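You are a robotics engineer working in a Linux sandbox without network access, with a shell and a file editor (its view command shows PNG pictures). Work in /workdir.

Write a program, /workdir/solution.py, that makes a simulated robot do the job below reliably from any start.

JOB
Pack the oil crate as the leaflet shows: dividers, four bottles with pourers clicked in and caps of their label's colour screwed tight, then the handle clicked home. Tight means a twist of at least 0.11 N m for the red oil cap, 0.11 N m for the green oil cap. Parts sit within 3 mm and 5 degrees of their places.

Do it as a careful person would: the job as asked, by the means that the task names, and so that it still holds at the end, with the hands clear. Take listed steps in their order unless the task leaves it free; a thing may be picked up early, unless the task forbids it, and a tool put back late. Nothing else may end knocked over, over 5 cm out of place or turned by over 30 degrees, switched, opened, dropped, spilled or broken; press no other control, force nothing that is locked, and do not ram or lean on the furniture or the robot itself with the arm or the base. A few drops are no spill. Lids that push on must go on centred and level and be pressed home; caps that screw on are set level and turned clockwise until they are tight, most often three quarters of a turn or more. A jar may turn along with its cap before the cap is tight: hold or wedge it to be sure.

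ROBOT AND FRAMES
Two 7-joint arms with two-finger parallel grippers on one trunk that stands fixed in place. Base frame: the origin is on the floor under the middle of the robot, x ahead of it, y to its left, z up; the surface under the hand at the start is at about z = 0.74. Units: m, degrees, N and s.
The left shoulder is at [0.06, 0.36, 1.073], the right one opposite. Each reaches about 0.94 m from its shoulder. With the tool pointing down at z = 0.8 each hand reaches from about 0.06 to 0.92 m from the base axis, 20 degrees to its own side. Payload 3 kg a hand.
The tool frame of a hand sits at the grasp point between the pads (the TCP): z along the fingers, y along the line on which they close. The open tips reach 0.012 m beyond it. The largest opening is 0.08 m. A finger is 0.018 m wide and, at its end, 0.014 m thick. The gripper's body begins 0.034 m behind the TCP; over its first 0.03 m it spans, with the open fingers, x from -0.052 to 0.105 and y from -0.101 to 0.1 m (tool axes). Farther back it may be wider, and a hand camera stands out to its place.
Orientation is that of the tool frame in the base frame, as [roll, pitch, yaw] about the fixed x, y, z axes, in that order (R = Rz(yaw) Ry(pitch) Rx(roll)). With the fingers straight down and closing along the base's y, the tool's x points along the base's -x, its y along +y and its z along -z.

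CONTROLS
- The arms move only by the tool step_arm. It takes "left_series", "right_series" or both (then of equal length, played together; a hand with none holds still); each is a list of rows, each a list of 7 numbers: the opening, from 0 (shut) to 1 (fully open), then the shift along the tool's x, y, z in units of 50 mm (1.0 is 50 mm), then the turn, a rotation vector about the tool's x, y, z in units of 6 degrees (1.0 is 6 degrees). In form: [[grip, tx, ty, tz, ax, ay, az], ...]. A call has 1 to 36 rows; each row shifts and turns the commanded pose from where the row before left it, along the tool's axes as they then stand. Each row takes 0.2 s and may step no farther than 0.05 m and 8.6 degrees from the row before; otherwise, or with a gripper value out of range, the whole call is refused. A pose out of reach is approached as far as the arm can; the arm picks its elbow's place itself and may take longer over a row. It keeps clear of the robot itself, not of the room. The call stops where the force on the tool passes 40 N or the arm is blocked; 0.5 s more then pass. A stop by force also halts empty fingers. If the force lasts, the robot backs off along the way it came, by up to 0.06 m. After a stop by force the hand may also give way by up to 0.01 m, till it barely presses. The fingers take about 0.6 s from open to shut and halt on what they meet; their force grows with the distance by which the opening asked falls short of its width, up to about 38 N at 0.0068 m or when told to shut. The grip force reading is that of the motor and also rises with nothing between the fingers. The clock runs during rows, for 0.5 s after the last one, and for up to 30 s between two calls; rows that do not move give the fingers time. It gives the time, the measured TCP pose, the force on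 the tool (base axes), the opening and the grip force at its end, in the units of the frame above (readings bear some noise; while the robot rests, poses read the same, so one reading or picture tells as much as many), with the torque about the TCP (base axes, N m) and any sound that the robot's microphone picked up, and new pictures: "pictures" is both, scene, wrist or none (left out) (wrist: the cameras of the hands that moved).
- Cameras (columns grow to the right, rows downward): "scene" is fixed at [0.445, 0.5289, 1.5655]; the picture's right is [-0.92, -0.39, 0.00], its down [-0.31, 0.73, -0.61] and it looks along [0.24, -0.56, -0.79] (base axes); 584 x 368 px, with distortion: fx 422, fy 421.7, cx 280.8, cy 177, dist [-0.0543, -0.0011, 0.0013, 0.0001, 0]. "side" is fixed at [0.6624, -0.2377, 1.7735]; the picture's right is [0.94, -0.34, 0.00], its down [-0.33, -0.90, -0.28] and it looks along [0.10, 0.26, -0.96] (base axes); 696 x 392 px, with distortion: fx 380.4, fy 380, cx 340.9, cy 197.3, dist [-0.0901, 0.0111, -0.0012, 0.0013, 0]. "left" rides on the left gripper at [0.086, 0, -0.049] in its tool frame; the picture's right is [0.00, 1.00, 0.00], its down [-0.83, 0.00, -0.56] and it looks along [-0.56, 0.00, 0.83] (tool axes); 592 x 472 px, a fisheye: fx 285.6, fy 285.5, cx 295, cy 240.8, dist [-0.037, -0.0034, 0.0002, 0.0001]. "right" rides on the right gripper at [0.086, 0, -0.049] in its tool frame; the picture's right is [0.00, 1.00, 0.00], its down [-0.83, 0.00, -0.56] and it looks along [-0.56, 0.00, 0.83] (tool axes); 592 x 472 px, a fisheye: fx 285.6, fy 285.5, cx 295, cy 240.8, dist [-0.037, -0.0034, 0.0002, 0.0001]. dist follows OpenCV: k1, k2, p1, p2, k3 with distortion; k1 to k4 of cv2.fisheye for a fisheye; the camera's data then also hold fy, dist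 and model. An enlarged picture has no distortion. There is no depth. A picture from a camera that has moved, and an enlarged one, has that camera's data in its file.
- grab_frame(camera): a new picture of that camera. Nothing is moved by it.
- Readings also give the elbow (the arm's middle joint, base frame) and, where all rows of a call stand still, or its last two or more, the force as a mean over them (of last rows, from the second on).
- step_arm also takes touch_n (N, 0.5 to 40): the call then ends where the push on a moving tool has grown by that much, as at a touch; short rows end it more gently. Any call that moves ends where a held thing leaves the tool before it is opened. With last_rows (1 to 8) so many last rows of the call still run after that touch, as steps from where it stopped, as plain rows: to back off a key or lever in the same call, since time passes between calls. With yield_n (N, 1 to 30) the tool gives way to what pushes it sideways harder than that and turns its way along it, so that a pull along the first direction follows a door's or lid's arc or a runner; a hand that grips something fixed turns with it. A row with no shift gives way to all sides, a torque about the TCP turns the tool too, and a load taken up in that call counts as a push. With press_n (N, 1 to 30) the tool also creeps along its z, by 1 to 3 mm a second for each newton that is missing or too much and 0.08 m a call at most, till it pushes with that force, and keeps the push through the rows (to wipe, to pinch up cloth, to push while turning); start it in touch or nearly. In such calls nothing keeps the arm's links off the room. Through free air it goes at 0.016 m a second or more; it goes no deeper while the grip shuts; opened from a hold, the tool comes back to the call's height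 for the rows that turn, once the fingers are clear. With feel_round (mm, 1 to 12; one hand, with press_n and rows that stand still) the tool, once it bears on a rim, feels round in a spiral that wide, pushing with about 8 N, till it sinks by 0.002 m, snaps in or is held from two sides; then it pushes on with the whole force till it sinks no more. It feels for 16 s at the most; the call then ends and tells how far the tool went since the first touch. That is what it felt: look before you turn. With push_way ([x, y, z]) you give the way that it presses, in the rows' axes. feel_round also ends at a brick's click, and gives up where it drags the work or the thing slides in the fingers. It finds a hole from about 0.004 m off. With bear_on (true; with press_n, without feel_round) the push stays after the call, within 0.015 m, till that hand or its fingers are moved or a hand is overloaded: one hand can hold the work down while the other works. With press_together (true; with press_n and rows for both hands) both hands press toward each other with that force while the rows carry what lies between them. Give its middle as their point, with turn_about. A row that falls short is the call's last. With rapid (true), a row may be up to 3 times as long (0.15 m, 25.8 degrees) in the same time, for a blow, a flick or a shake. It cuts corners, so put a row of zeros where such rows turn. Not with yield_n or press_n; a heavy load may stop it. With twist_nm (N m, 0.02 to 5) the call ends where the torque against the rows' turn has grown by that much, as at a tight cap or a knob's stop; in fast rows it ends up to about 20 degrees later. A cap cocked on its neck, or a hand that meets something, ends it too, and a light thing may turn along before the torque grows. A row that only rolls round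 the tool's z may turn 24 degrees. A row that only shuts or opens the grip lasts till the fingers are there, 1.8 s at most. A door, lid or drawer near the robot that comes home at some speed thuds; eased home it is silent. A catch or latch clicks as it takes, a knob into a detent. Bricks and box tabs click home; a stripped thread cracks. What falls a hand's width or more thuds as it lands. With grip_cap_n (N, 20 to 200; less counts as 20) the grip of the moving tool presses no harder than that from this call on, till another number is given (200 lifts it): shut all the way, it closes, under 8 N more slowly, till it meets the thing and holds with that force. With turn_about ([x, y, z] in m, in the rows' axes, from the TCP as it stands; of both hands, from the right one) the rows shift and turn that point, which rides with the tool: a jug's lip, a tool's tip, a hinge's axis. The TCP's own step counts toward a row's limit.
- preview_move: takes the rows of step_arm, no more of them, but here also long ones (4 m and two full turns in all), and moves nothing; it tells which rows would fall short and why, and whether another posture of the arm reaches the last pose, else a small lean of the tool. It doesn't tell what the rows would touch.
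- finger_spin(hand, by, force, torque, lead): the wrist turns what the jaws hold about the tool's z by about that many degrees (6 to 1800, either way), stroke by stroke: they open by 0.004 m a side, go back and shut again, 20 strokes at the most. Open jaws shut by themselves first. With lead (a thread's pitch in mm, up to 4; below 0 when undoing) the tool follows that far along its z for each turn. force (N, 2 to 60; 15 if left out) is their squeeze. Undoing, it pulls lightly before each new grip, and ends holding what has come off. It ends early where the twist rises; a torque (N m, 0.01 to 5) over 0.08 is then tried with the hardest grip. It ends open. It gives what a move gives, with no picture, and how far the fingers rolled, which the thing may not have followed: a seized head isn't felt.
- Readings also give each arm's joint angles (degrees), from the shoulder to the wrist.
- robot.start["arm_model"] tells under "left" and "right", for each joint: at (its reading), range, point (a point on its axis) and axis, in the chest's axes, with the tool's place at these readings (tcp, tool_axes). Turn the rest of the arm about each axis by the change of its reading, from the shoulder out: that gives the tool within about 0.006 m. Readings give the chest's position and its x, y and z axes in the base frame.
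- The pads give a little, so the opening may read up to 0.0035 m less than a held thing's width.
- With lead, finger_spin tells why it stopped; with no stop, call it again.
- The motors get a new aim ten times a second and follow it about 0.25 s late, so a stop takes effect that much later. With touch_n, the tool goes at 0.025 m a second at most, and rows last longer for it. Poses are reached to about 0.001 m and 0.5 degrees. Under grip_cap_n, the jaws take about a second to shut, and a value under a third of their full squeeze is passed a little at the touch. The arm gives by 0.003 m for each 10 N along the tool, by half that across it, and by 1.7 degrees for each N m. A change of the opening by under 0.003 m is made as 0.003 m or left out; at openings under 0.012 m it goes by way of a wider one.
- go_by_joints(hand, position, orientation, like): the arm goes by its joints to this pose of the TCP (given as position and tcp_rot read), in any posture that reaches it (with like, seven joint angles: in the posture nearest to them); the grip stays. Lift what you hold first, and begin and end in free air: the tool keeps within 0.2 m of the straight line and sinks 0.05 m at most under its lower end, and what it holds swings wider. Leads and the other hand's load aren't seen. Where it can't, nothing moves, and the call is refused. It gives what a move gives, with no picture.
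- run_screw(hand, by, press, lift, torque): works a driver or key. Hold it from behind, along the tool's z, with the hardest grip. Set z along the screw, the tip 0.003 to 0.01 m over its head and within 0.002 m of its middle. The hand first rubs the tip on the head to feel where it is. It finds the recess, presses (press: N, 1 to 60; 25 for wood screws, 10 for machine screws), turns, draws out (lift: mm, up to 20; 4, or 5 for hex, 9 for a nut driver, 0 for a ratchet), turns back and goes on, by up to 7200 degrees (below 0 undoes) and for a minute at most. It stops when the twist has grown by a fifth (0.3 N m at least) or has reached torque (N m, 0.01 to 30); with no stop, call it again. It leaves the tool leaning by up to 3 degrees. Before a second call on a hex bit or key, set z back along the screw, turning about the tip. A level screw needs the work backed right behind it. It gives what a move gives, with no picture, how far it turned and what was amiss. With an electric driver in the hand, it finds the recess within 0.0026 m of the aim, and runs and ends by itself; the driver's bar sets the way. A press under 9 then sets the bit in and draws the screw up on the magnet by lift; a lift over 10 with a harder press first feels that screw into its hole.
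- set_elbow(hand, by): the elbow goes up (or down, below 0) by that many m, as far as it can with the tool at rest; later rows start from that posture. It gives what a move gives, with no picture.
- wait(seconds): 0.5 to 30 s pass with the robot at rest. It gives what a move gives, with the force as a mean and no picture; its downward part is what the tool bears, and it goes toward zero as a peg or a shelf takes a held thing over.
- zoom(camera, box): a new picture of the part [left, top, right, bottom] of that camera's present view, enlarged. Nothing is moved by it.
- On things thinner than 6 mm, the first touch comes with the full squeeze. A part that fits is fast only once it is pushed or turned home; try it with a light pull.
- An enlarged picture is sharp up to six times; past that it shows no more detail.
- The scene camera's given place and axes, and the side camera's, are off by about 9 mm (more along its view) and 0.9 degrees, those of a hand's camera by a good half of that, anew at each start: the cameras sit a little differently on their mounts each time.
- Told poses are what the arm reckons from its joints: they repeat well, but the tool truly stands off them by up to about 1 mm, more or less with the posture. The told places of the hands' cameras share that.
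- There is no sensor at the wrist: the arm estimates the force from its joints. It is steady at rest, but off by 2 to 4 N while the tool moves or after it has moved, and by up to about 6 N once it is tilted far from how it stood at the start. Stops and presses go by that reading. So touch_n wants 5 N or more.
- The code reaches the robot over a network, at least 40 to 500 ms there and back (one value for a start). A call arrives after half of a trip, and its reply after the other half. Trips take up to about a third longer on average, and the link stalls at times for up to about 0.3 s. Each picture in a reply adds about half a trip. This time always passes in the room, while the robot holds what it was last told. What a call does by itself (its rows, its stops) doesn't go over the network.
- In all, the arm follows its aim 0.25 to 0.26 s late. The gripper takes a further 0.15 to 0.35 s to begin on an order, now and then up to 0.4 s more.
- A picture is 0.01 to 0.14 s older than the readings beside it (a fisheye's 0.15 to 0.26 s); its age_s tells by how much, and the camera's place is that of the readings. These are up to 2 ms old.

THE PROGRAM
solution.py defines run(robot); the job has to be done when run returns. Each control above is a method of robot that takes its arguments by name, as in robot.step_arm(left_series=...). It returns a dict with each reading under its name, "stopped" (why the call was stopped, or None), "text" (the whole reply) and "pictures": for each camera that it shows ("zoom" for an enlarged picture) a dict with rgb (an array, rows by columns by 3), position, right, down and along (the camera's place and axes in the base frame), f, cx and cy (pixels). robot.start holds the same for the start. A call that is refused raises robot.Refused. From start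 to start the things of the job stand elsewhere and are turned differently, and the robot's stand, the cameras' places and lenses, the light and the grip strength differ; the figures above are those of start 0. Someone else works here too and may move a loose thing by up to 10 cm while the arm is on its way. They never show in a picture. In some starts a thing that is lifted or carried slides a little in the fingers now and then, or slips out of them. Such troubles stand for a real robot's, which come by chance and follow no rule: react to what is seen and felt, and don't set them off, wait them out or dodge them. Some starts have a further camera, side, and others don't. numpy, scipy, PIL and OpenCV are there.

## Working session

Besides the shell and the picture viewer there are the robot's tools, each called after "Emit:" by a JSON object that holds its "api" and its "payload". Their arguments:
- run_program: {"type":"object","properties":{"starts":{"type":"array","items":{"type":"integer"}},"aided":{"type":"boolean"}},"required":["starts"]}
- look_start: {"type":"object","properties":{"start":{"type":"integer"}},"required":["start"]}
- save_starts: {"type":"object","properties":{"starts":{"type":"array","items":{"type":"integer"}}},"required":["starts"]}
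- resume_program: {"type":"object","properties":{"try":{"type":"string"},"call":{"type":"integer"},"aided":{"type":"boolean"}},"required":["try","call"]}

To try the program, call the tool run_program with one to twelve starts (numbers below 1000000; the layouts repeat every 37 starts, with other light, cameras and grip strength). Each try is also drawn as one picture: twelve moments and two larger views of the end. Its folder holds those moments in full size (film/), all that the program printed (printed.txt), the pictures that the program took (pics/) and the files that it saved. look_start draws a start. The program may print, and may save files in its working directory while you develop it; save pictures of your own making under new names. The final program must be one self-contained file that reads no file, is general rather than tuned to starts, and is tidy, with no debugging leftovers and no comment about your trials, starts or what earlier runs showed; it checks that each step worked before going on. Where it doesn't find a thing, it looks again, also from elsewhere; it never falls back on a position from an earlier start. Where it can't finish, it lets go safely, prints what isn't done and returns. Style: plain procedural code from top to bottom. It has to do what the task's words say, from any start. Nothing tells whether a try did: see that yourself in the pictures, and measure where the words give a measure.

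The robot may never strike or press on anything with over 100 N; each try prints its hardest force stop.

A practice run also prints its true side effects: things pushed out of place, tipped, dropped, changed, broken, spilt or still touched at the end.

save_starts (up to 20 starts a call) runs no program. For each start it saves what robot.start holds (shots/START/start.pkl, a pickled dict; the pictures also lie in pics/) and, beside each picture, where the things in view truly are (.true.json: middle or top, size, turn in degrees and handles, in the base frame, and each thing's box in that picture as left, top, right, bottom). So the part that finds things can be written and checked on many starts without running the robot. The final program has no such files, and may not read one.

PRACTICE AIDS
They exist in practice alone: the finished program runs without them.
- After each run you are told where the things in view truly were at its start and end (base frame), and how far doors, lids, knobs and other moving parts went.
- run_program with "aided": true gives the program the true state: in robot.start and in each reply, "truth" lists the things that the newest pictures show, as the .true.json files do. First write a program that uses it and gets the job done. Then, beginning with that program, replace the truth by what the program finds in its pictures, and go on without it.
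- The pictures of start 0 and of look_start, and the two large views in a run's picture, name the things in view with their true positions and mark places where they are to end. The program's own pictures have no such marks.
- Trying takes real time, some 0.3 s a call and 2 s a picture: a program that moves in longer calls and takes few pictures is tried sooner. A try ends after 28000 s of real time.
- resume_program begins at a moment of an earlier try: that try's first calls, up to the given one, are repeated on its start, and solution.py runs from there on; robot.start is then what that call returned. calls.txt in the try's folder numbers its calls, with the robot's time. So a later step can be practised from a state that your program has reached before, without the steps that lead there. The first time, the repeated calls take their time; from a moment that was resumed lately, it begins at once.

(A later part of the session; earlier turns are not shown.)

```bash
cd /workdir && cat src/f_*.py src/g_*.py
```

```text
# ---------------------------------------------------------------- moving the arms

HOME = {"left": (0.45, 0.45, 1.08), "right": (0.45, -0.45, 1.08)}
SIDE = {"left": 1, "right": -1}
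FINGERS_DOWN = frame(turn=(0, 180, 0))
FULL_OPENING = 0.08


class Trouble(Exception):
    """A step went wrong; a fresh look at the table may show how to go on."""


def tool_of(hand):
    pose = frame(world.reading[hand + "_position"])
    pose[:3, :3] = Rotation.from_euler("xyz", world.reading[hand + "_tcp_rot"], degrees=True).as_matrix()
    return pose


def width_of(hand):
    return world.reading[hand + "_gripper_width"]


def held_by(hand):
    return next((thing for thing in world.things if thing.holder == hand), None)


def call(control, **arguments):
    """Uses one of the robot's controls, keeps its readings, and notices when a held thing is gone."""
    reply = getattr(world.robot, control)(**arguments)
    world.reading.update(reply)
    for hand in HANDS:
        moved = hand + "_series" in arguments or arguments.get("hand") == hand
        if moved and (reply["stopped"] or "press_n" in arguments or control == "finger_spin"):
            world.aim[hand] = tool_of(hand)
    for hand in HANDS:
        thing = held_by(hand)
        if thing:
            thing.pose = tool_of(hand) @ thing.grip
            if width_of(hand) < 0.5 * world.held_width[hand]:
                thing.holder = None
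                raise Trouble(f"the {thing.kind} slipped out of the {hand} hand")
    return reply


def tool_pose(place, yaw, lean=(0, 0, 0)):
    """At yaw 0 the fingers close along y with the camera toward the robot; lean is a level rotation vector."""
    return frame(place, lean) @ upright(0, 0, 0, yaw) @ FINGERS_DOWN


def middle_yaw(hand, place):
    """The yaw at which the wrist's last joint is in the middle of its range."""
    return bearing(place - SHOULDER[hand]) - 45 * SIDE[hand]


def angles_of(hand, pose):
    axis = np.cross(-UP, pose[:3, 2])
    lean = axis / (np.linalg.norm(axis) + 1e-12) * (180 - tilt_of(pose))
    middle = middle_yaw(hand, pose[:3, 3])
    return middle + wrap(yaw_of(frame(turn=-lean) @ pose @ FINGERS_DOWN) - middle), lean


def spare_reach(hand, pose):
    """How much farther from the shoulder the wrist could be."""
    along = pose[:3, 2]
    flange = pose[:3, 3] - 0.207 * along - SHOULDER[hand]
    return 0.719 - np.hypot(flange @ along, np.linalg.norm(np.cross(flange, along)) - 0.088)


def steps_between(hand, start, goal, stride):
    (yaw, lean), (last_yaw, last_lean) = angles_of(hand, start), angles_of(hand, goal)
    way = goal[:3, 3] - start[:3, 3]
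    count = int(max(np.linalg.norm(way) / stride, (abs(last_yaw - yaw) + np.linalg.norm(last_lean - lean)) / 8)) + 1
    return [tool_pose(start[:3, 3] + part * way, yaw + part * (last_yaw - yaw), lean + part * (last_lean - lean))
            for part in np.arange(1, count + 1) / count]


def still(hand, count):
    return [[world.opening[hand] / FULL_OPENING, 0, 0, 0, 0, 0, 0]] * count


def rows_along(hand, poses):
    steps = [inverse(last) @ pose for last, pose in zip([world.aim[hand]] + poses, poses)]
    return [[float(value) for value in (world.opening[hand] / FULL_OPENING, *step[:3, 3] / 0.05, *turn_of(step) / 6)] for step in steps]


def poses_through(hand, goals, stride):
    """Steps that lead from the present aim through the poses, with a pause at each corner."""
    poses = []
    for goal in goals:
        poses += poses[-1:] + steps_between(hand, poses[-1] if poses else world.aim[hand], goal, stride)
    return poses


def rows_through(hand, goals, stride=0.04):
    return rows_along(hand, poses_through(hand, goals, stride))


def play(series, pictures="none", **options):
    """Plays rows for one hand or both; returns the last reply."""
    count = max(map(len, series.values()))
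    for first in range(0, count, 36):
        parts = {hand: (rows + still(hand, count))[:count][first:first + 36] for hand, rows in series.items()}
        for hand, rows in parts.items():
            for row in np.array(rows):
                world.aim[hand] = world.aim[hand] @ frame(0.05 * row[1:4], 6 * row[4:])
        reply = call("step_arm", **{hand + "_series": rows for hand, rows in parts.items()}, **options,
                     pictures=pictures if first + 36 >= count else "none")
        if reply["stopped"] and not options:
            raise Trouble(f"the arm was stopped: {reply['stopped']}")
        if reply["stopped"]:
            break
    return reply


def is_at(hand, goal):
    miss = inverse(tool_of(hand)) @ goal
    return np.linalg.norm(miss[:3, 3]) < 0.0025 and np.linalg.norm(turn_of(miss)) < 1.2


def move(hand, *goals, stride=0.04, pictures="none"):
    """Moves through the poses and makes sure that the last one is reached."""
    for _ in range(3):
        reply = play({hand: rows_through(hand, goals, stride) + still(hand, 2 * (pictures != "none"))}, pictures)
        if not goals or is_at(hand, goals[-1]):
            return reply
        world.aim[hand], goals = tool_of(hand), goals[-1:]
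    raise Trouble(f"the {hand} arm doesn't reach its aim")


def can_reach(hand, *goals):
    poses = poses_through(hand, goals, 0.04)
    rows = rows_along(hand, poses[::-(len(poses) // 36 + 1)][::-1])
    return "short" not in world.robot.preview_move(**{hand + "_series": rows})["text"]


def feel(hand, by, force):
    """Moves slowly till something is touched; tells whether it was."""
    return bool(play({hand: rows_through(hand, [shifted(world.aim[hand], by)], 0.004)}, touch_n=force)["stopped"])


def lift(hand, height):
    play({hand: rows_through(hand, [shifted(world.aim[hand], height * UP)], 0.02)})


def is_held_up(hand):
    return tool_of(hand)[2, 3] - world.aim[hand][2, 3] > 0.0016


def wiggle(hand):
    """Slides the tool round in a small level spiral and back to its middle."""
    spiral = [shifted(world.aim[hand], 0.000125 * k * heading(40 * k)) for k in (*range(4, 25), 12, 0)]
    play({hand: rows_along(hand, spiral)})


def set_opening(hand, opening):
    world.opening[hand] = min(opening, FULL_OPENING)
    play({hand: still(hand, 1)})


def view_from(hand, picture):
    return make_view(hand, picture, world.reading[hand + "_position"], width_of(hand))


def look(hand, *goals):
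    """Moves through the poses, if any, and takes a picture at rest."""
    return view_from(hand, move(hand, *goals, pictures="wrist")["pictures"][hand])


def enlarge(view, points):
    """A new, enlarged picture of these points from where the view was taken."""
    spots, size = project(view, points), vec(*view.image.shape[1::-1])
    half = np.clip(np.ptp(spots, axis=0).max() / 2 + 12, 140, 200)
    middle = np.clip((spots.min(0) + spots.max(0)) / 2, half, size - half)
    box = [int(value) for value in (*(middle - half), *(middle + half))]
    return view_from(view.hand, call("zoom", camera=view.hand, box=box)["pictures"]["zoom"])


# ---------------------------------------------------------------- choosing grips and ways

# For each family: how wide it is between the pads, and how much wider the fingers open around it.
GRIP_WIDTH = {"crate": 0.0088, "divider": 0.005, "bottle": 0.026, "pourer": 0.013, "cap": 0.032, "handle": 0.013}
GRIP_PLAY = {"crate": 0.016, "divider": 0.018, "bottle": 0.016, "pourer": 0.014, "cap": 0.016, "handle": 0.016}
RELEASE_PLAY = 0.008

# Where along its axis a toppled thing is held, and how wide it is there.
TOPPLED_GRIP = {"bottle": (0.12, 0.026), "pourer": (0.0105, 0.0225), "cap": (0.015, 0.032)}


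def hand_boxes(opening):
    """Low and high corners of the boxes that make up the half of a hand on its +y side."""
    half = opening / 2
    return np.array([[(-0.0095, half, -0.008), (0.0095, half + 0.0145, 0.012)],
                     [(-0.012, half + 0.004, -0.034), (0.012, half + 0.026, -0.008)],
                     [(-0.026, 0, -0.105), (0.026, 0.103, -0.034)],
                     [(-0.053, 0, -0.09), (0.106, 0.017, -0.034)],
                     [(-0.05, 0, -0.2), (0.05, 0.105, -0.105)]])


def hand_points(opening, step):
    half = np.vstack([grid(*[np.linspace(a, b, int((b - a) / step) + 2) for a, b in box.T]) for box in hand_boxes(opening)])
    return np.vstack([half, half * (1, -1, 1)])


HAND_CORNERS = hand_points(0.04, 1)


def obstacles(*ignored):
    """Points of all that stands around, and the thing to which each belongs."""
    things = [thing for thing in world.things if not thing.holder and thing not in ignored]
    clouds = [world.fixtures] + [cloud_of(thing) for thing in things]
    return np.vstack(clouds), np.repeat(np.array([None] + things), [len(cloud) for cloud in clouds])


def is_toppled(thing):
    return family(thing) in TOPPLED_GRIP and tilt_of(thing.pose) > 20


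def can_park(thing):
    return thing is not None and not thing.seat and family(thing) in TOPPLED_GRIP


def rate(hand, tool, opening, around):
    """The cost of a tool pose, and the loose things that would have to make way for it."""
    place = tool[:3, 3]
    yaw, _ = angles_of(hand, tool)
    spare, off_middle = spare_reach(hand, tool), abs(yaw - middle_yaw(hand, place))
    if spare < 0.004 or off_middle > 150 or SIDE[hand] * place[1] < -0.25:
        return np.inf, set()
    corners = apply(tool, HAND_CORNERS)
    if (corners[:, 2] - level_at(corners)).min() < 0.0005:
        return np.inf, set()
    points, owners = around
    local = apply(inverse(tool), points)
    local[:, 1] = abs(local[:, 1])
    near = (abs(local[:, :2]).max(1) < 0.13) & (local[:, 2] < 0.03)
    boxes, local = hand_boxes(opening)[:, :, None], local[near]
    gaps = np.linalg.norm(np.maximum(boxes[:, 0] - local, local - boxes[:, 1]).clip(0), axis=2).min(0)
    blockers = set(filter(can_park, set(owners[near][gaps < 0.004])))
    gap = gaps[[owner not in blockers for owner in owners[near]] if blockers else ...].min(initial=1)
    if gap < 0.001:
        return np.inf, set()
    cost = ramp(gap, 0.016, 0.004) + 6 * ramp(gap, 0.004, 0.001) + ramp(spare, 0.02, 0.004) + 0.4 * (off_middle / 150) ** 2
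    return cost + 3 * len(blockers), blockers


def way_to_hold(hold, width, cost=0.0, lean=np.eye(4), rest=np.eye(4)):
    """The tool's pose in a thing's axes; the thing may have to follow a lean of the tool, and may be put down at a slant."""
    return SimpleNamespace(hold=hold, width=width, cost=cost, lean=lean, rest=rest)


def toppled_holds(thing):
    """Holds from the side of the thing's top, each with the least slant at which it can then be put down."""
    (height, width), tilt = TOPPLED_GRIP[family(thing)], tilt_of(thing.pose)
    upward = thing.pose[2, :3]
    spins = [bearing(-upward)] if tilt < 170 else range(0, 360, 30)
    rests = [resting(thing.kind, (0, slant, 0)) for slant in np.arange(0, tilt + 2, 2)]
    ways = []
    for spin, pitch, yaw, beyond in grid(spins, span(54, 3), (0, 180), (0, 0.003, 0.006)):
        hold = frame((0, 0, height), (0, pitch - tilt, 0)) @ tool_pose((0, 0, beyond), yaw)
        rest = next((rest for rest in rests if apply(rest @ hold, HAND_CORNERS)[:, 2].min() > 0.002), None)
        if rest is not None:
            spun = upright(0, 0, 0, spin)
            steepest = max(abs(pitch), abs(pitch - tilt + tilt_of(rest)))
            ways.append(way_to_hold(spun @ hold, width, 0.15 * tilt_of(rest) + 0.02 * steepest + 50 * beyond, rest=rest @ inverse(spun)))
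    return ways


def holds(thing):
    width = GRIP_WIDTH[family(thing)]
    if is_toppled(thing):
        return toppled_holds(thing)
    if family(thing) == "crate":
        return [way_to_hold(upright(0, 0, 0, side) @ tool_pose((0.0556, along, 0.058), yaw), width)
                for side, along, yaw in grid(range(0, 360, 90), (-0.027, 0.027), (90, -90))]
    if family(thing) == "divider":
        top = frame((0, 0, 0.047)) if tilt_of(thing.pose) < 90 else frame((0, 0, 0.009), (180, 0, 0))
        ways = [way_to_hold(top @ tool_pose((along, 0, 0), yaw), width, 60 * abs(along) + 0.3 * abs(roll),
                            frame((0, 0, 0.041), (roll, 0, 0)) @ frame((0, 0, -0.041)))
                for along, yaw, roll in grid((0, -0.016, 0.016, -0.028, 0.028), (0, 180), span(14, 2))]
        return [way for way in ways if tilt_of(thing.pose @ way.hold @ way.lean) > 173]
    if family(thing) == "handle":
        return [way_to_hold(tool_pose((0, 0, 0.15), yaw, (roll, 0, 0)), width, 0.15 * abs(roll)) for yaw, roll in grid((0, 180), span(24, 3))]
    height = {"bottle": 0.121, "pourer": 0.025, "cap": 0.027}[family(thing)]
    return [way_to_hold(tool_pose((0, 0, height), yaw) @ frame(turn=(0, pitch, 0)), width, 0.6 * abs(pitch))
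            for yaw, pitch in grid(range(0, 360, 15), span(14, 7))]


def pick_options(hand, thing):
    """The ways in which this hand can take the thing, cheapest first."""
    around, options = obstacles(thing), []
    for way in sorted(holds(thing), key=lambda way: way.cost):
        if options and way.cost > min(option.cost for option in options) + 4:
            break
        pick = thing.pose @ way.hold @ way.lean
        cost, blockers = rate(hand, pick, way.width + GRIP_PLAY[family(thing)], around)
        if cost < np.inf:
            options.append(SimpleNamespace(**{**vars(way), "cost": way.cost + cost}, hand=hand, thing=thing, pick=pick, blockers=blockers))
    return sorted(options, key=lambda option: option.cost)[:4 if is_round(thing) else 30]


def all_pick_options(thing):
    return sorted((option for hand in HANDS for option in pick_options(hand, thing)), key=lambda option: option.cost)


def plan_move(options, targets, ignored=()):
    """The cheapest pick together with a way to put the thing at one of the target poses, or None."""
    best = None
    for option in options:
        hand, around = option.hand, obstacles(option.thing, *ignored)
        for target in targets:
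            if best and option.cost >= best.cost:
                break
            put = target @ option.rest @ option.hold
            cost, blockers = rate(hand, put, option.width + RELEASE_PLAY, around)
            cost += option.cost + abs(angles_of(hand, put)[0] - angles_of(hand, option.pick)[0]) / 900
            if cost < (best.cost if best else np.inf):
                best = SimpleNamespace(**{**vars(option), "cost": cost, "blockers": option.blockers | blockers},
                                       target=target @ option.rest, put=put)
    return best


def turned_alike(pose, step):
    return [pose @ upright(0, 0, 0, yaw) for yaw in range(0, 360, step)]


def within_reach(hand, tool):
    toward = heading(bearing(SHOULDER[hand] - tool[:3, 3]))
    while spare_reach(hand, tool) < 0.004:
        tool = shifted(tool, 0.003 * toward)
    return tool


def route(hand, goal):
    """Poses that lead to the goal: up, across above all that stands between, and down."""
    start, held = world.aim[hand], held_by(hand)
    origin = vec(AREA[0][0] - 0.3, AREA[1][0] - 0.3)
    heights = np.full((260, 400), TRAY, np.float32)

    def cells(points):
        return tuple(np.clip(((points[:, :2] - origin) / 0.005).astype(int), 0, np.array(heights.shape) - 1).T)

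    points = obstacles()[0]
    np.maximum.at(heights, cells(points), points[:, 2])
    heights = cv2.dilate(heights, cv2.getStructuringElement(cv2.MORPH_ELLIPSE, (9, 9)))
    body = hand_points(max(width_of(hand), world.opening[hand]), 0.015)
    if held:
        body = np.vstack([body, apply(held.grip, SHAPES[held.kind].cloud)])
    top = max(start[2, 3], goal[2, 3])
    for pose in [start] + steps_between(hand, start, goal, 0.015):
        points = apply(pose, body)
        top = max(top, pose[2, 3] + (heights[cells(points)] + 0.015 - points[:, 2]).max())
    return [within_reach(hand, shifted(pose, (top - pose[2, 3]) * UP)) for pose in (start, goal) if top > pose[2, 3] + 0.001] + [goal]
```

```bash
cd /workdir && cat src/h_*.py
```

```text
# ---------------------------------------------------------------- keeping track of things

# Poses of the right hand for looking over the table (x, y, yaw, lean); the left hand mirrors them.
SURVEY = [(0.66, -0.34, -75, (0, 0, 0)), (0.60, -0.32, 0, (0, 15, 0)), (0.80, -0.32, 0, (0, -12, 0)),
          (0.70, -0.28, 80, (15, 0, 0)), (0.76, -0.32, 170, (0, 0, 0))]

# How far a held thing is searched for, and how far it is likely to be, from where it was: shifts and turns in the tool's axes.
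GRIP_RANGES = {"divider": (0.005, 0, 0.006, 0, 10, 0), "bottle": (0, 0, 0.005, 3, 8, 6), "pourer": (0.003, 0, 0.004, 0, 12, 0),
               "cap": (0.003, 0, 0.005, 0, 10, 0), "handle": (0.006, 0, 0, 8, 5, 0)}
GRIP_SPREADS = {"divider": (0.002, 0.0002, 0.002, 0.3, 3, 0.3), "bottle": (0.001, 0.0003, 0.002, 1, 2, 3),
                "pourer": (0.001, 0.0003, 0.001, 1, 3, 0), "cap": (0.001, 0.0003, 0.002, 1, 3, 0),
                "handle": (0.002, 0.0003, 0.001, 4, 2, 0.5)}


def survey(attempt):
    """Pictures of the table from both hands; each further attempt takes them from other places."""
    aside = 0.06 * heading(137 * attempt) * (attempt > 0)
    views = []
    for x, y, yaw, lean in SURVEY:
        goals = {"right": tool_pose(vec(x, y, 1.03) + aside, yaw, lean),
                 "left": tool_pose(vec(x, -0.14 - y, 1.03) + aside, -yaw, vec(*lean) * (-1, 1, 1))}
        series = {hand: rows_through(hand, [within_reach(hand, goals[hand])], 0.045) + still(hand, 2) for hand in HANDS}
        pictures = play(series, "wrist")["pictures"]
        views += [view_from(hand, pictures[hand]) for hand in HANDS]
    return views


def parent_of(seat):
    return seat.below.part if seat.below else world.crate


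def seat_pose(seat):
    return parent_of(seat).pose @ seat.pose


def open_seats():
    """The seats of the present step that still need work."""
    seats = [seat for seat in world.seats if not seat.done]
    return [seat for seat in seats if seat.stage == seats[0].stage]


def relocate(thing, pose):
    """Notes a thing's new pose, and that of all that is packed in it."""
    change = pose @ inverse(thing.pose)
    for other in world.things:
        if other.seat and parent_of(other.seat) is thing:
            relocate(other, change @ other.pose)
    thing.pose = pose


def put_on_level(thing):
    """Sets the height of a loose thing by the surface on which it rests."""
    gap = level_at(middle_of(thing)) - cloud_of(thing)[:, 2].min()
    if abs(gap) < 0.008:
        relocate(thing, shifted(thing.pose, gap * UP))


def locate(thing, views, shift, turn, rise):
    """Measures a resting thing anew close to where it was; tells whether it is there."""
    pose, quality = fit_resting(thing, views, shift, turn, rise)
    if quality < CLEAR_FIT[family(thing)]:
        pose, quality = max((pose, quality + 0.03), fit_resting(thing, views, 2.5 * shift, 2.5 * turn, rise), key=lambda fit: fit[1])
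    if quality > GOOD_FIT[family(thing)]:
        relocate(thing, pose)
    return quality > GOOD_FIT[family(thing)]


def measure_grip(thing, views):
    """Measures how a thing sits in the fingers; tells whether it was seen."""
    for widening in (1, 3):
        grip, quality, count = fit_pose(thing, views, widening * np.array(GRIP_RANGES[family(thing)]), GRIP_SPREADS[family(thing)], np.eye(4))
        if quality > 0.4 and count > 15:
            thing.grip, thing.pose = grip, tool_of(thing.holder) @ grip
            return True
    return False


def calibrate(views):
    """Finds out how the hand cameras sit and see, and finds the crate on the way."""
    own = {hand: [view for view in views if view.hand == hand] for hand in HANDS}
    for hand in HANDS:
        calibrate_on_fingers(hand, own[hand])
        measure_wood(hand, own[hand])
    if find_missing(views, "crate"):
        world.crate = world.things[0]
        for hand in HANDS:
            calibrate_on_crate(hand, own[hand])


def find_crate_again(views, area):
    """Looks for a crate that has been moved, with all that is in it; tells whether it was found."""
    crate, things = world.crate, world.things
    world.things = [thing for thing in things if thing.holder]
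    found = find_missing(views, "crate", area)
    world.things = things
    if found:
        relocate(crate, upright(*found[0].pose[:2, 3], crate.pose[2, 3], yaw_of(crate.pose) + wrap(yaw_of(found[0].pose) - yaw_of(crate.pose), 180)))
    return bool(found) and locate(crate, nearest_views(crate, views, 4), 0.004, 3, 0.002)


def make_way_for(hand):
    for other in world.busy - {hand}:
        move(other, *route(other, tool_pose(HOME[other], 0)))
    world.busy = {hand}


def inspect(thing):
    """Looks closely, from two sides, at how a thing rests near its place."""
    place = middle_of(thing)
    hand = "left" if place[1] > -0.05 else "right"
    make_way_for(hand)
    world.opening[hand] = FULL_OPENING
    reach = np.linalg.norm(SHAPES[thing.kind].high - SHAPES[thing.kind].low) / 2 + 0.025
    views = []
    for turn in (-50, 50):
        poses = [within_reach(hand, tool_pose(place + rise * UP, middle_yaw(hand, place) + turn)) for rise in np.arange(0.06, 0.25, 0.02)]
        ratings = [rate(hand, pose, FULL_OPENING, obstacles()) for pose in poses]
        pose = next((pose for pose, (cost, blockers) in zip(poses, ratings) if cost < 2 and not blockers), poses[-1])
        views.append(enlarge(look(hand, *route(hand, pose)), place + grid(*[span(reach, reach)] * 2, [0])))
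    world.things.remove(thing)
    found = find_missing(views, thing.kind, around(place, reach + 0.02))
    if not found:
        raise Trouble(f"the {thing.kind} can't be made out")
    put_on_level(found[0])


def find_in_seat(seat, views):
    """Looks whether a missing part has dropped into this seat."""
    thing, fits = Thing(seat.kind, None, seat=seat), []
    for height in (0, 0.005, 0.01, 0.015):
        thing.pose = shifted(seat_pose(seat), height * UP)
        fits.append(fit_resting(thing, nearest_views(thing, views, 4), 0.002, 2, 0.003))
    thing.pose, quality = max(fits, key=lambda fit: fit[1])
    if quality > GOOD_FIT[family(thing)]:
        seat.part = thing
        world.things.append(thing)


def tell_dividers_apart(views):
    """One divider comes with its slot up and one with its slot down; settles which is which."""
    dividers = [thing for thing in world.things if thing.kind == "divider" and not thing.seat]
    if len(dividers) < 2:
        return
    fits = []
    for divider in dividers:
        fits.append([])
        for pose in sorted((divider.pose, divider.pose @ frame((0, 0, 0.056), (180, 0, 0))), key=tilt_of):
            divider.pose = pose
            fits[-1].append(fit_resting(divider, nearest_views(divider, views, 8), 0, 0))
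    order = max(((0, 1), (1, 0)), key=lambda order: sum(both[k][1] for both, k in zip(fits, order)))
    for divider, both, k in zip(dividers, fits, order):
        divider.pose = both[k][0]


def take_stock(views):
    """Brings the list of things up to date; returns the kinds that are still missing."""
    world.trays = find_trays(views, cells_of(AREA)) or world.trays
    if not locate(world.crate, nearest_views(world.crate, views, 4), 0.008, 8, 0.002) and not find_crate_again(views, AREA):
        return ["crate"]
    for thing in list(world.things):
        settled = thing is world.crate or (thing.seat and thing.seat.done)
        if not settled and not locate(thing, nearest_views(thing, views, 4), 0.008, 8, 0.002):
            world.things.remove(thing)
            if thing.seat:
                thing.seat.part = None
    for kind in COUNTS:
        find_missing(views, kind)
    for seat in open_seats():
        if not seat.part and missing_count(seat.kind):
            find_in_seat(seat, views)
    tell_dividers_apart(views)
    for thing in world.things:
        if not thing.seat:
            put_on_level(thing)
    return [kind for kind in COUNTS if missing_count(kind)]


def look_over_table():
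    for hand in HANDS:
        world.opening[hand] = FULL_OPENING
        lift(hand, max(0, 1.03 - tool_of(hand)[2, 3]))
    world.busy = set(HANDS)
    for attempt in range(4):
        views = survey(attempt)
        if not world.crate:
            calibrate(views)
        missing = take_stock(views) if world.crate else ["crate"]
        if not missing:
            break
    else:
        raise Trouble("can't find: " + ", ".join(missing))
    if not world.stands:
        world.stands = [(thing.pose.copy(), *STANDS[thing.kind]) for thing in world.things if thing.kind in STANDS]
    map_table(views)
    for thing in list(filter(is_toppled, world.things)):
        inspect(thing)
```

```bash
cd /workdir && cat src/i_*.py
```

```text
# ---------------------------------------------------------------- taking and putting

def take(plan):
    hand, thing = plan.hand, plan.thing
    make_way_for(hand)
    world.opening[hand] = min(plan.width + GRIP_PLAY[family(thing)], FULL_OPENING)
    back = 0.04 * (UP - plan.pick[:3, 2]) / 2
    views = [look(hand, *route(hand, shifted(plan.pick, back)))]
    if is_round(thing):
        views = [enlarge(views[0], cloud_of(thing))]
    if not locate(thing, views, 0.008, 6, 0.0003):
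        raise Trouble(f"the {thing.kind} isn't where it was")
    pick = thing.pose @ plan.hold @ plan.lean
    move(hand, shifted(pick, 0.7 * back))
    if feel(hand, -0.7 * back, 8):
        raise Trouble(f"the hand met something on its way to the {thing.kind}")
    set_opening(hand, 0)
    if not -0.003 < width_of(hand) - plan.width < 0.0025:
        raise Trouble(f"the fingers didn't close well on the {thing.kind}")
    thing.holder, thing.grip, thing.origin, world.held_width[hand] = hand, inverse(plan.hold), thing.pose, plan.width


def let_go(hand, thing, pose):
    """Opens the fingers around a thing that now rests at this pose, and draws back."""
    thing.holder, thing.pose = None, pose
    set_opening(hand, world.held_width[hand] + RELEASE_PLAY)
    move(hand, shifted(world.aim[hand], 0.045 * (UP - world.aim[hand][:3, 2]) / 2), stride=0.02)


def set_down(plan):
    """Carries the held thing to a free place and stands it there, or as nearly as the hand can."""
    hand, thing = plan.hand, plan.thing
    lift(hand, 0.025)
    view = look(hand, *route(hand, shifted(plan.put, 0.012 * UP)))
    if thing is not world.crate and measure_grip(thing, [view, enlarge(view, cloud_of(thing))]) and not is_toppled_at(thing.origin):
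        move(hand, shifted(plan.target @ inverse(thing.grip), 0.008 * UP))
    if is_toppled_at(thing.origin):
        lowest = min(cloud_of(thing)[:, 2].min(), apply(tool_of(hand), HAND_CORNERS)[:, 2].min() - 0.001)
        feel(hand, (level_at(plan.target[:3, 3]) + 0.0005 - lowest) * UP, 6)
        let_go(hand, thing, thing.pose)
        inspect(thing)
        return
    feel(hand, -0.02 * UP, 6)
    let_go(hand, thing, plan.target)
    if not locate(thing, [look(hand)], 0.008, 8, 0.0003):
        raise Trouble(f"the {thing.kind} doesn't stand where it was put")


def is_toppled_at(pose):
    return tilt_of(pose) > 20


def park(thing, needed, depth=0):
    """Stands a loose thing somewhere clear of the points that are needed for other work; tells whether anything was moved."""
    model = SHAPES[thing.kind]
    radius = np.linalg.norm(model.cloud[:, :2], axis=1).max() + 0.02 * is_toppled(thing)
    spots = thing.pose[:3, 3] + grid(span(0.5, 0.01), span(0.5, 0.01), [0])
    spots = spots[room_at(spots) > radius + 0.005]

    def distance_to(points):
        return cKDTree(points[:, :2]).query(spots[:, :2])[0] - radius

    others = distance_to(np.vstack([cloud_of(other) for other in world.things if other is not thing]))
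    wanted = distance_to(np.vstack([cloud_of(other) for other in world.things if family(other) in ("crate", "divider", "handle")]))
    cost = 3 * np.linalg.norm(spots - thing.pose[:3, 3], axis=1) + ramp(others, 0.04, 0.01) + ramp(wanted, 0.11, 0.04)
    if is_toppled(thing):
        cost += 3 * ramp(others, 0.1, 0.01) + ramp(room_at(spots), 0.06, 0.03)
    cost[(others < 0.01) | (distance_to(needed[needed[:, 2] < TRAY + model.high[2] + 0.01]) < 0.018)] = np.inf
    options = all_pick_options(thing)[:4]
    if options and all(option.blockers for option in options) and depth < 2:
        hand = apply(options[0].pick, hand_points(options[0].width + GRIP_PLAY[family(thing)], 0.008))
        return any(park(other, np.vstack([needed, hand]), depth + 1) for other in options[0].blockers)
    for spot in [spots[k] for k in np.argsort(cost)[:400:8] if cost[k] < np.inf]:
        plan = plan_move([option for option in options if not option.blockers], turned_alike(upright(*spot[:2], level_at(spot)), 20))
        if plan and not plan.blockers and can_reach(plan.hand, *route(plan.hand, plan.pick), shifted(plan.put, 0.1 * UP), plan.put):
            take(plan)
            set_down(plan)
            return True
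    return False


def clear_way(plan, needed=np.zeros((0, 3))):
    """Parks one of the things that stand in the way of a plan."""
    hand = hand_points(plan.width + GRIP_PLAY[family(plan.thing)], 0.008)
    needed = np.vstack([needed, apply(plan.pick, hand), apply(plan.put, hand)])
    if not any(park(thing, needed) for thing in sorted(plan.blockers, key=lambda thing: -SHAPES[thing.kind].high[2])):
        raise Trouble(f"no room can be made for the {plan.thing.kind}")


# ---------------------------------------------------------------- getting ready

LONGEST_DRAW = 0.045


def stand_up_toppled():
    """Does one step toward standing up what lies; tells whether one was needed."""
    toppled = [thing for thing in world.things if is_toppled(thing)]
    if toppled and not any(park(thing, np.array([[0.0, 0.0, 0.0]])) for thing in toppled):
        raise Trouble(f"no way is found to stand up the {toppled[0].kind}")
    return bool(toppled)


def draw_tray_closer():
    """If the far divider is out of reach, draws its tray a little closer by the near one; tells whether a step was done."""
    dividers = sorted((thing for thing in world.things if thing.kind == "divider" and not thing.seat), key=lambda thing: thing.pose[0, 3])
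    if len(dividers) < 2 or world.tray_drawn:
        return False
    near, far = dividers
    toward = heading(180 + wrap(yaw_of(near.pose) + 90, 180))
    picks = [far.pose @ way.hold @ way.lean for way in holds(far) if way.cost < 2.3]
    way = next((way for way in np.arange(0, LONGEST_DRAW, 0.002) for pick in picks
                if spare_reach("left", shifted(pick, way * toward)) > 0.006), LONGEST_DRAW)
    if way < 0.003:
        return False
    way = min(way + 0.01, LONGEST_DRAW)
    plan = plan_move(all_pick_options(near), [shifted(near.pose, way * toward)], [far])
    if not plan:
        return False
    tray = min(world.trays, key=lambda tray: apart(tray, near.pose))
    swept = apply(shifted(tray, way * toward), grid(*[span(half, 0.005) for half in TRAY_HALF + 0.01], [0]))
    swept = swept[off_tray(swept) > 0]
    plan.blockers |= {thing for thing in world.things if can_park(thing) and off_tray(middle_of(thing)) > 0
                      and cKDTree(swept[:, :2]).query(cloud_of(thing)[:, :2])[0].min() < 0.004}
    if plan.blockers:
        clear_way(plan, swept)
        return True
    take(plan)
    world.tray_drawn = True
    world.stands = [(shifted(pose, way * toward) if apart(pose, near.pose) < 0.1 else pose, *size) for pose, *size in world.stands]
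    move(plan.hand, plan.put, stride=0.002)
    let_go(plan.hand, near, plan.target)
    for thing in world.things:
        if thing is not near and (abs(apply(inverse(tray), middle_of(thing))[:2]) < TRAY_HALF).all():
            thing.pose = shifted(thing.pose, way * toward)
    look_over_table()
    return True


def farther_shoulder(places):
    return np.max([np.linalg.norm(places[..., :2] - SHOULDER[hand][:2], axis=-1) for hand in HANDS], axis=0)


def bring_crate_closer():
    """Does one step toward standing the crate where both hands reach all of it; tells whether one was needed."""
    crate = world.crate
    now = farther_shoulder(crate.pose[:3, 3])
    if now < 0.75 or any(seat.part for seat in world.seats):
        return False
    footprint = grid(span(0.06, 0.01), span(0.06, 0.01), [0])
    footprint = np.vstack([footprint, grid([-0.071, 0.071], span(0.015, 0.015), [0])])
    places = crate.pose[:3, 3] + grid(span(0.25, 0.01), span(0.25, 0.01), [0])
    places = places[(room_at(places) > 0.06) & (off_tray(places) > 0) & (farther_shoulder(places) < now - 0.015)]
    loose = [thing for thing in world.things if thing is not crate]
    choices = []
    for place in places:
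        for turn in span(45, 15):
            target = upright(*place[:2], TABLE, yaw_of(crate.pose) + turn)
            room = room_at(apply(target, footprint)).min()
            if room > 0.005:
                local = apply(inverse(target), [middle_of(thing) for thing in loose])
                gaps = (abs(local[:, :2]) - (0.07, 0.06)).max(1) - [SHAPES[thing.kind].high[1] * 1.2 for thing in loose]
                cost = 120 * max(0, farther_shoulder(place) - 0.73) + abs(turn) / 60 + ramp(room, 0.02, 0.005)
                cost += 2 * apart(target, crate.pose) + (2 * (gaps < 0.01) + ramp(gaps, 0.035, 0.01)).sum()
                choices.append((cost, target, {thing for thing, gap in zip(loose, gaps) if gap < 0.01}))
    options = all_pick_options(crate)
    for cost, target, in_the_way in sorted(choices, key=lambda choice: choice[0])[:20]:
        plan = plan_move(options, [target], in_the_way)
        if plan and all(map(can_park, in_the_way)) and cost < 120 * (now - 0.73):
            plan.blockers |= in_the_way
            if plan.blockers:
                clear_way(plan, apply(target, footprint))
            else:
                take(plan)
                set_down(plan)
            return True
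    return False


# ---------------------------------------------------------------- packing

# For each family: how far above its seat it begins to go in, from how much higher the seat is looked at,
# how far above the seat it may come to rest before it is made fast, and the step for feeling around.
ENTRY = {"divider": 0.058, "bottle": 0.058, "pourer": 0.009, "cap": 0.0145, "handle": 0.024}
LOOK_FROM = {"divider": 0.012, "bottle": 0.015, "pourer": 0.022, "cap": 0.036, "handle": 0.015}
RESTS_WITHIN = {"divider": 0.003, "bottle": 0.004, "pourer": 0.0055, "cap": 0.0115, "handle": 0.007}
FEELING_STEP = {"divider": 0.0005, "bottle": 0.001, "pourer": 0.0007, "cap": 0.0007, "handle": 0.0007}

# In N m: well above the 0.11 that counts as tight.
CAP_TWIST = 0.25


def make_seats():
    """Where each part belongs, in the order of the leaflet: in the crate's axes, or in those of the part below."""
    def seat(kind, pose, stage, below=None):
        return SimpleNamespace(kind=kind, pose=pose, stage=stage, below=below, part=None, done=False)

    seats = [seat("divider", upright(0, 0, 0.008), 0), seat("divider", upright(0, 0, 0.064, 90) @ frame(turn=(180, 0, 0)), 1)]
    for x in (-0.02725, 0.02725):
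        for y, colour in ((-0.02725, "green"), (0.02725, "red")):
            bottle = seat(colour + " bottle", upright(x, y, 0.008), 2)
            pourer = seat("pourer", upright(0, 0, 0.119), 3, bottle)
            seats += [bottle, pourer, seat(colour + " cap", upright(0, 0, -0.003), 4, pourer)]
    return sorted(seats + [seat("handle", upright(0, 0, 0.036), 5)], key=lambda seat: seat.stage)


def plan_packing(seats):
    """The cheapest way to fill one of the seats, or to go on with a part that is in its seat but not yet fast."""
    plans = []
    for thing in world.things:
        fitting = [seat for seat in seats if seat.kind == thing.kind and (seat.part is thing or not (seat.part or thing.seat))]
        for hand in HANDS if fitting else ():
            options = pick_options(hand, thing)
            for seat in fitting:
                beneath = [parent_of(seat), parent_of(seat.below)] if seat.below else []
                plan = plan_move(options, turned_alike(seat_pose(seat), 15 if is_round(thing) else 180), beneath)
                if plan:
                    plan.seat, plan.turn = seat, inverse(seat_pose(seat)) @ plan.target
                    plans.append(plan)
    return min(plans, key=lambda plan: plan.cost + 0.5 * (plan.hand not in world.busy), default=None)


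def aim_of(plan):
    """The tool pose that brings the held part to its seat, as both were last measured."""
    return seat_pose(plan.seat) @ plan.turn @ inverse(plan.thing.grip)


def measure_both(plan, view):
    """Measures the held part and its seat in the same pictures, so that the camera's errors cancel."""
    thing, parent = plan.thing, parent_of(plan.seat)
    views = [view, enlarge(view, np.vstack([cloud_of(thing), apply(seat_pose(plan.seat), SHAPES[thing.kind].cloud)]))]
    if not measure_grip(thing, views):
        raise Trouble(f"the {thing.kind} can't be made out in the fingers")
    if not locate(world.crate, [view], 0.006, 4, 0.001):
        raise Trouble("the crate isn't where it was")
    if parent is not world.crate and not locate(parent, views, 0.003, 3, 0.0005):
        raise Trouble(f"the {parent.kind} isn't where it was")


def height_over(hand, goal):
    return tool_of(hand)[2, 3] - goal[2, 3]


def nudge_down(hand, goal, height):
    """Pushes lightly toward a height over the goal, and wiggles if that is resisted; tells whether the tool got there."""
    move_to = shifted(goal, height * UP)
    play({hand: rows_through(hand, [move_to], 0.003)})
    if is_held_up(hand):
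        wiggle(hand)
    return not is_held_up(hand)


def push_down(hand, goal, rests_within):
    """Feels down toward the goal, with a wiggle where the part sticks; tells whether it got there."""
    for _ in range(3):
        feel(hand, -(height_over(hand, goal) + 0.008) * UP, 6)
        if height_over(hand, goal) < rests_within:
            return True
        if not nudge_down(hand, goal, height_over(hand, goal) - 0.003):
            break
    return False


def ease_in(hand, goal, entry, rests_within):
    """Lowers the held part into a narrow place; tells whether it went all the way."""
    move(hand, shifted(goal, (entry + 0.005) * UP), stride=0.02)
    return (all(nudge_down(hand, goal, max(entry - depth, rests_within)) for depth in (0.003, 0.006))
            and push_down(hand, goal, rests_within))


def lower_into_seat(plan):
    hand, kind = plan.hand, family(plan.thing)
    over = (ENTRY[kind] + LOOK_FROM[kind]) * UP
    lift(hand, 0.025)
    measure_both(plan, look(hand, *route(hand, shifted(aim_of(plan), over))))
    for attempt in range(10):
        miss = inverse(tool_of(hand)) @ shifted(aim_of(plan), over)
        if attempt or np.linalg.norm(miss[:3, 3]) > 0.003 or np.linalg.norm(turn_of(miss)) > 2:
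            measure_both(plan, look(hand, shifted(aim_of(plan), over)))
        aside = FEELING_STEP[kind] * np.sqrt(max(0, attempt - 1)) * heading(137.5 * attempt)
        goal = aim_of(plan) @ frame(aside)
        move(hand, shifted(goal, over))
        if ease_in(hand, goal, ENTRY[kind], RESTS_WITHIN[kind]):
            return
        move(hand, shifted(goal, over), stride=0.02)
    raise Trouble(f"the {plan.thing.kind} won't go in")


def click_home(hand):
    """Presses the held part into its seat; tells whether it was heard to click."""
    return any("snap" in play({hand: still(hand, 10)}, press_n=30)["text"] for _ in range(2))


def screw_tight(hand):
    """Turns the held cap down its thread; tells whether the twist rose to the one asked for.

    The bottle turns along till it wedges in its cell, so it is turned back toward the middle of that play.
    """
    play({hand: [[0, 0, 0, 0, 0, 0, 1.2]] * 4}, press_n=5)
    held_by(hand).holder = None
    for turn in (1500, 500):
        stopped = call("finger_spin", hand=hand, by=turn, force=20, torque=CAP_TWIST, lead=3)["stopped"]
        if stopped:
            break
    set_opening(hand, 0)
    play({hand: [[0, 0, 0, 0, 0, 0, -0.2]] * 2})
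    return "torque asked for" in (stopped or "")


def is_home(hand, seat):
    """Looks at a part that was just let go; tells whether it sits right in its seat."""
    view = look(hand)
    views = [view, enlarge(view, cloud_of(seat.part))]
    if not (locate(world.crate, [view], 0.006, 4, 0.001) and locate(seat.part, views, 0.004, 4, 0.003)):
        raise Trouble(f"the {seat.kind} isn't seen in its place")
    miss = middle_of(seat.part) - apply(seat_pose(seat), SHAPES[seat.kind].middle)
    return np.linalg.norm(miss[:2]) < 0.005 and miss[2] < 0.003


def pack(plan):
    hand, thing, seat = plan.hand, plan.thing, plan.seat
    again = seat.part is thing
    take(plan)
    if not again:
        lower_into_seat(plan)
        thing.seat, seat.part = seat, thing
    if family(thing) == "cap":
        fast = tilt_of(tool_of(hand)) > 178.5 and screw_tight(hand)
    elif family(thing) in ("pourer", "handle"):
        fast = click_home(hand) or again
    else:
        fast = not again or push_down(hand, aim_of(plan), RESTS_WITHIN[family(thing)])
    height = 0 if fast else max(0, height_over(hand, aim_of(plan)))
    let_go(hand, thing, shifted(seat_pose(seat) @ plan.turn, height * UP))
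    seat.done = is_home(hand, seat) and fast
    if again and not seat.done:
        raise Trouble(f"the {thing.kind} isn't fast in its place")


def work_on(seats):
    """Does the next thing that brings one of these seats closer to being done."""
    if stand_up_toppled() or draw_tray_closer() or bring_crate_closer():
        return
    plan = plan_packing([seat for seat in seats if seat.part] or seats)
    if not plan:
        raise Trouble(f"no way is found to pack a {seats[0].kind}")
    if plan.blockers:
        clear_way(plan)
    else:
        pack(plan)


def put_back(thing):
    """Returns a held thing to where it was taken."""
    hand, goal = thing.holder, thing.origin @ inverse(thing.grip)
    entry = STANDS[thing.kind][1] - 0.005 if thing.kind in STANDS else 0.002
    move(hand, *route(hand, shifted(goal, (entry + 0.015) * UP)))
    ease_in(hand, goal, entry, 0.002)
    let_go(hand, thing, thing.origin)


def free_hands():
    for hand in HANDS:
        if held_by(hand):
            put_back(held_by(hand))
        elif world.opening[hand] == 0:
            set_opening(hand, width_of(hand) + RELEASE_PLAY)


def begin(robot):
    world.robot, world.reading = robot, dict(robot.start)
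    world.aim = {hand: tool_of(hand) for hand in HANDS}
    world.mount = {hand: NOMINAL_MOUNT for hand in HANDS}
    world.wood = {hand: np.zeros(3, np.float32) for hand in HANDS}
    world.opening = {hand: FULL_OPENING for hand in HANDS}
    world.held_width, world.busy = {}, set()
    world.things, world.trays, world.stands, world.crate = [], [], [], None
    world.tray_drawn = False
    world.seats = make_seats()


def run(robot):
    begin(robot)
    must_look, troubles = True, 0
    while open_seats() and troubles < 5:
        try:
            if must_look:
                free_hands()
                look_over_table()
            must_look = False
            work_on(open_seats())
        except Trouble as trouble:
            print(f"Trouble: {trouble}.")
            must_look, troubles = True, troubles + 1
    free_hands()
    for hand in HANDS:
        move(hand, *route(hand, tool_pose(HOME[hand], 0)))
    undone = [seat.kind for seat in world.seats if not seat.done]
    print("Not done: " + ", ".join(undone) + "." if undone else "The crate is packed.")
```

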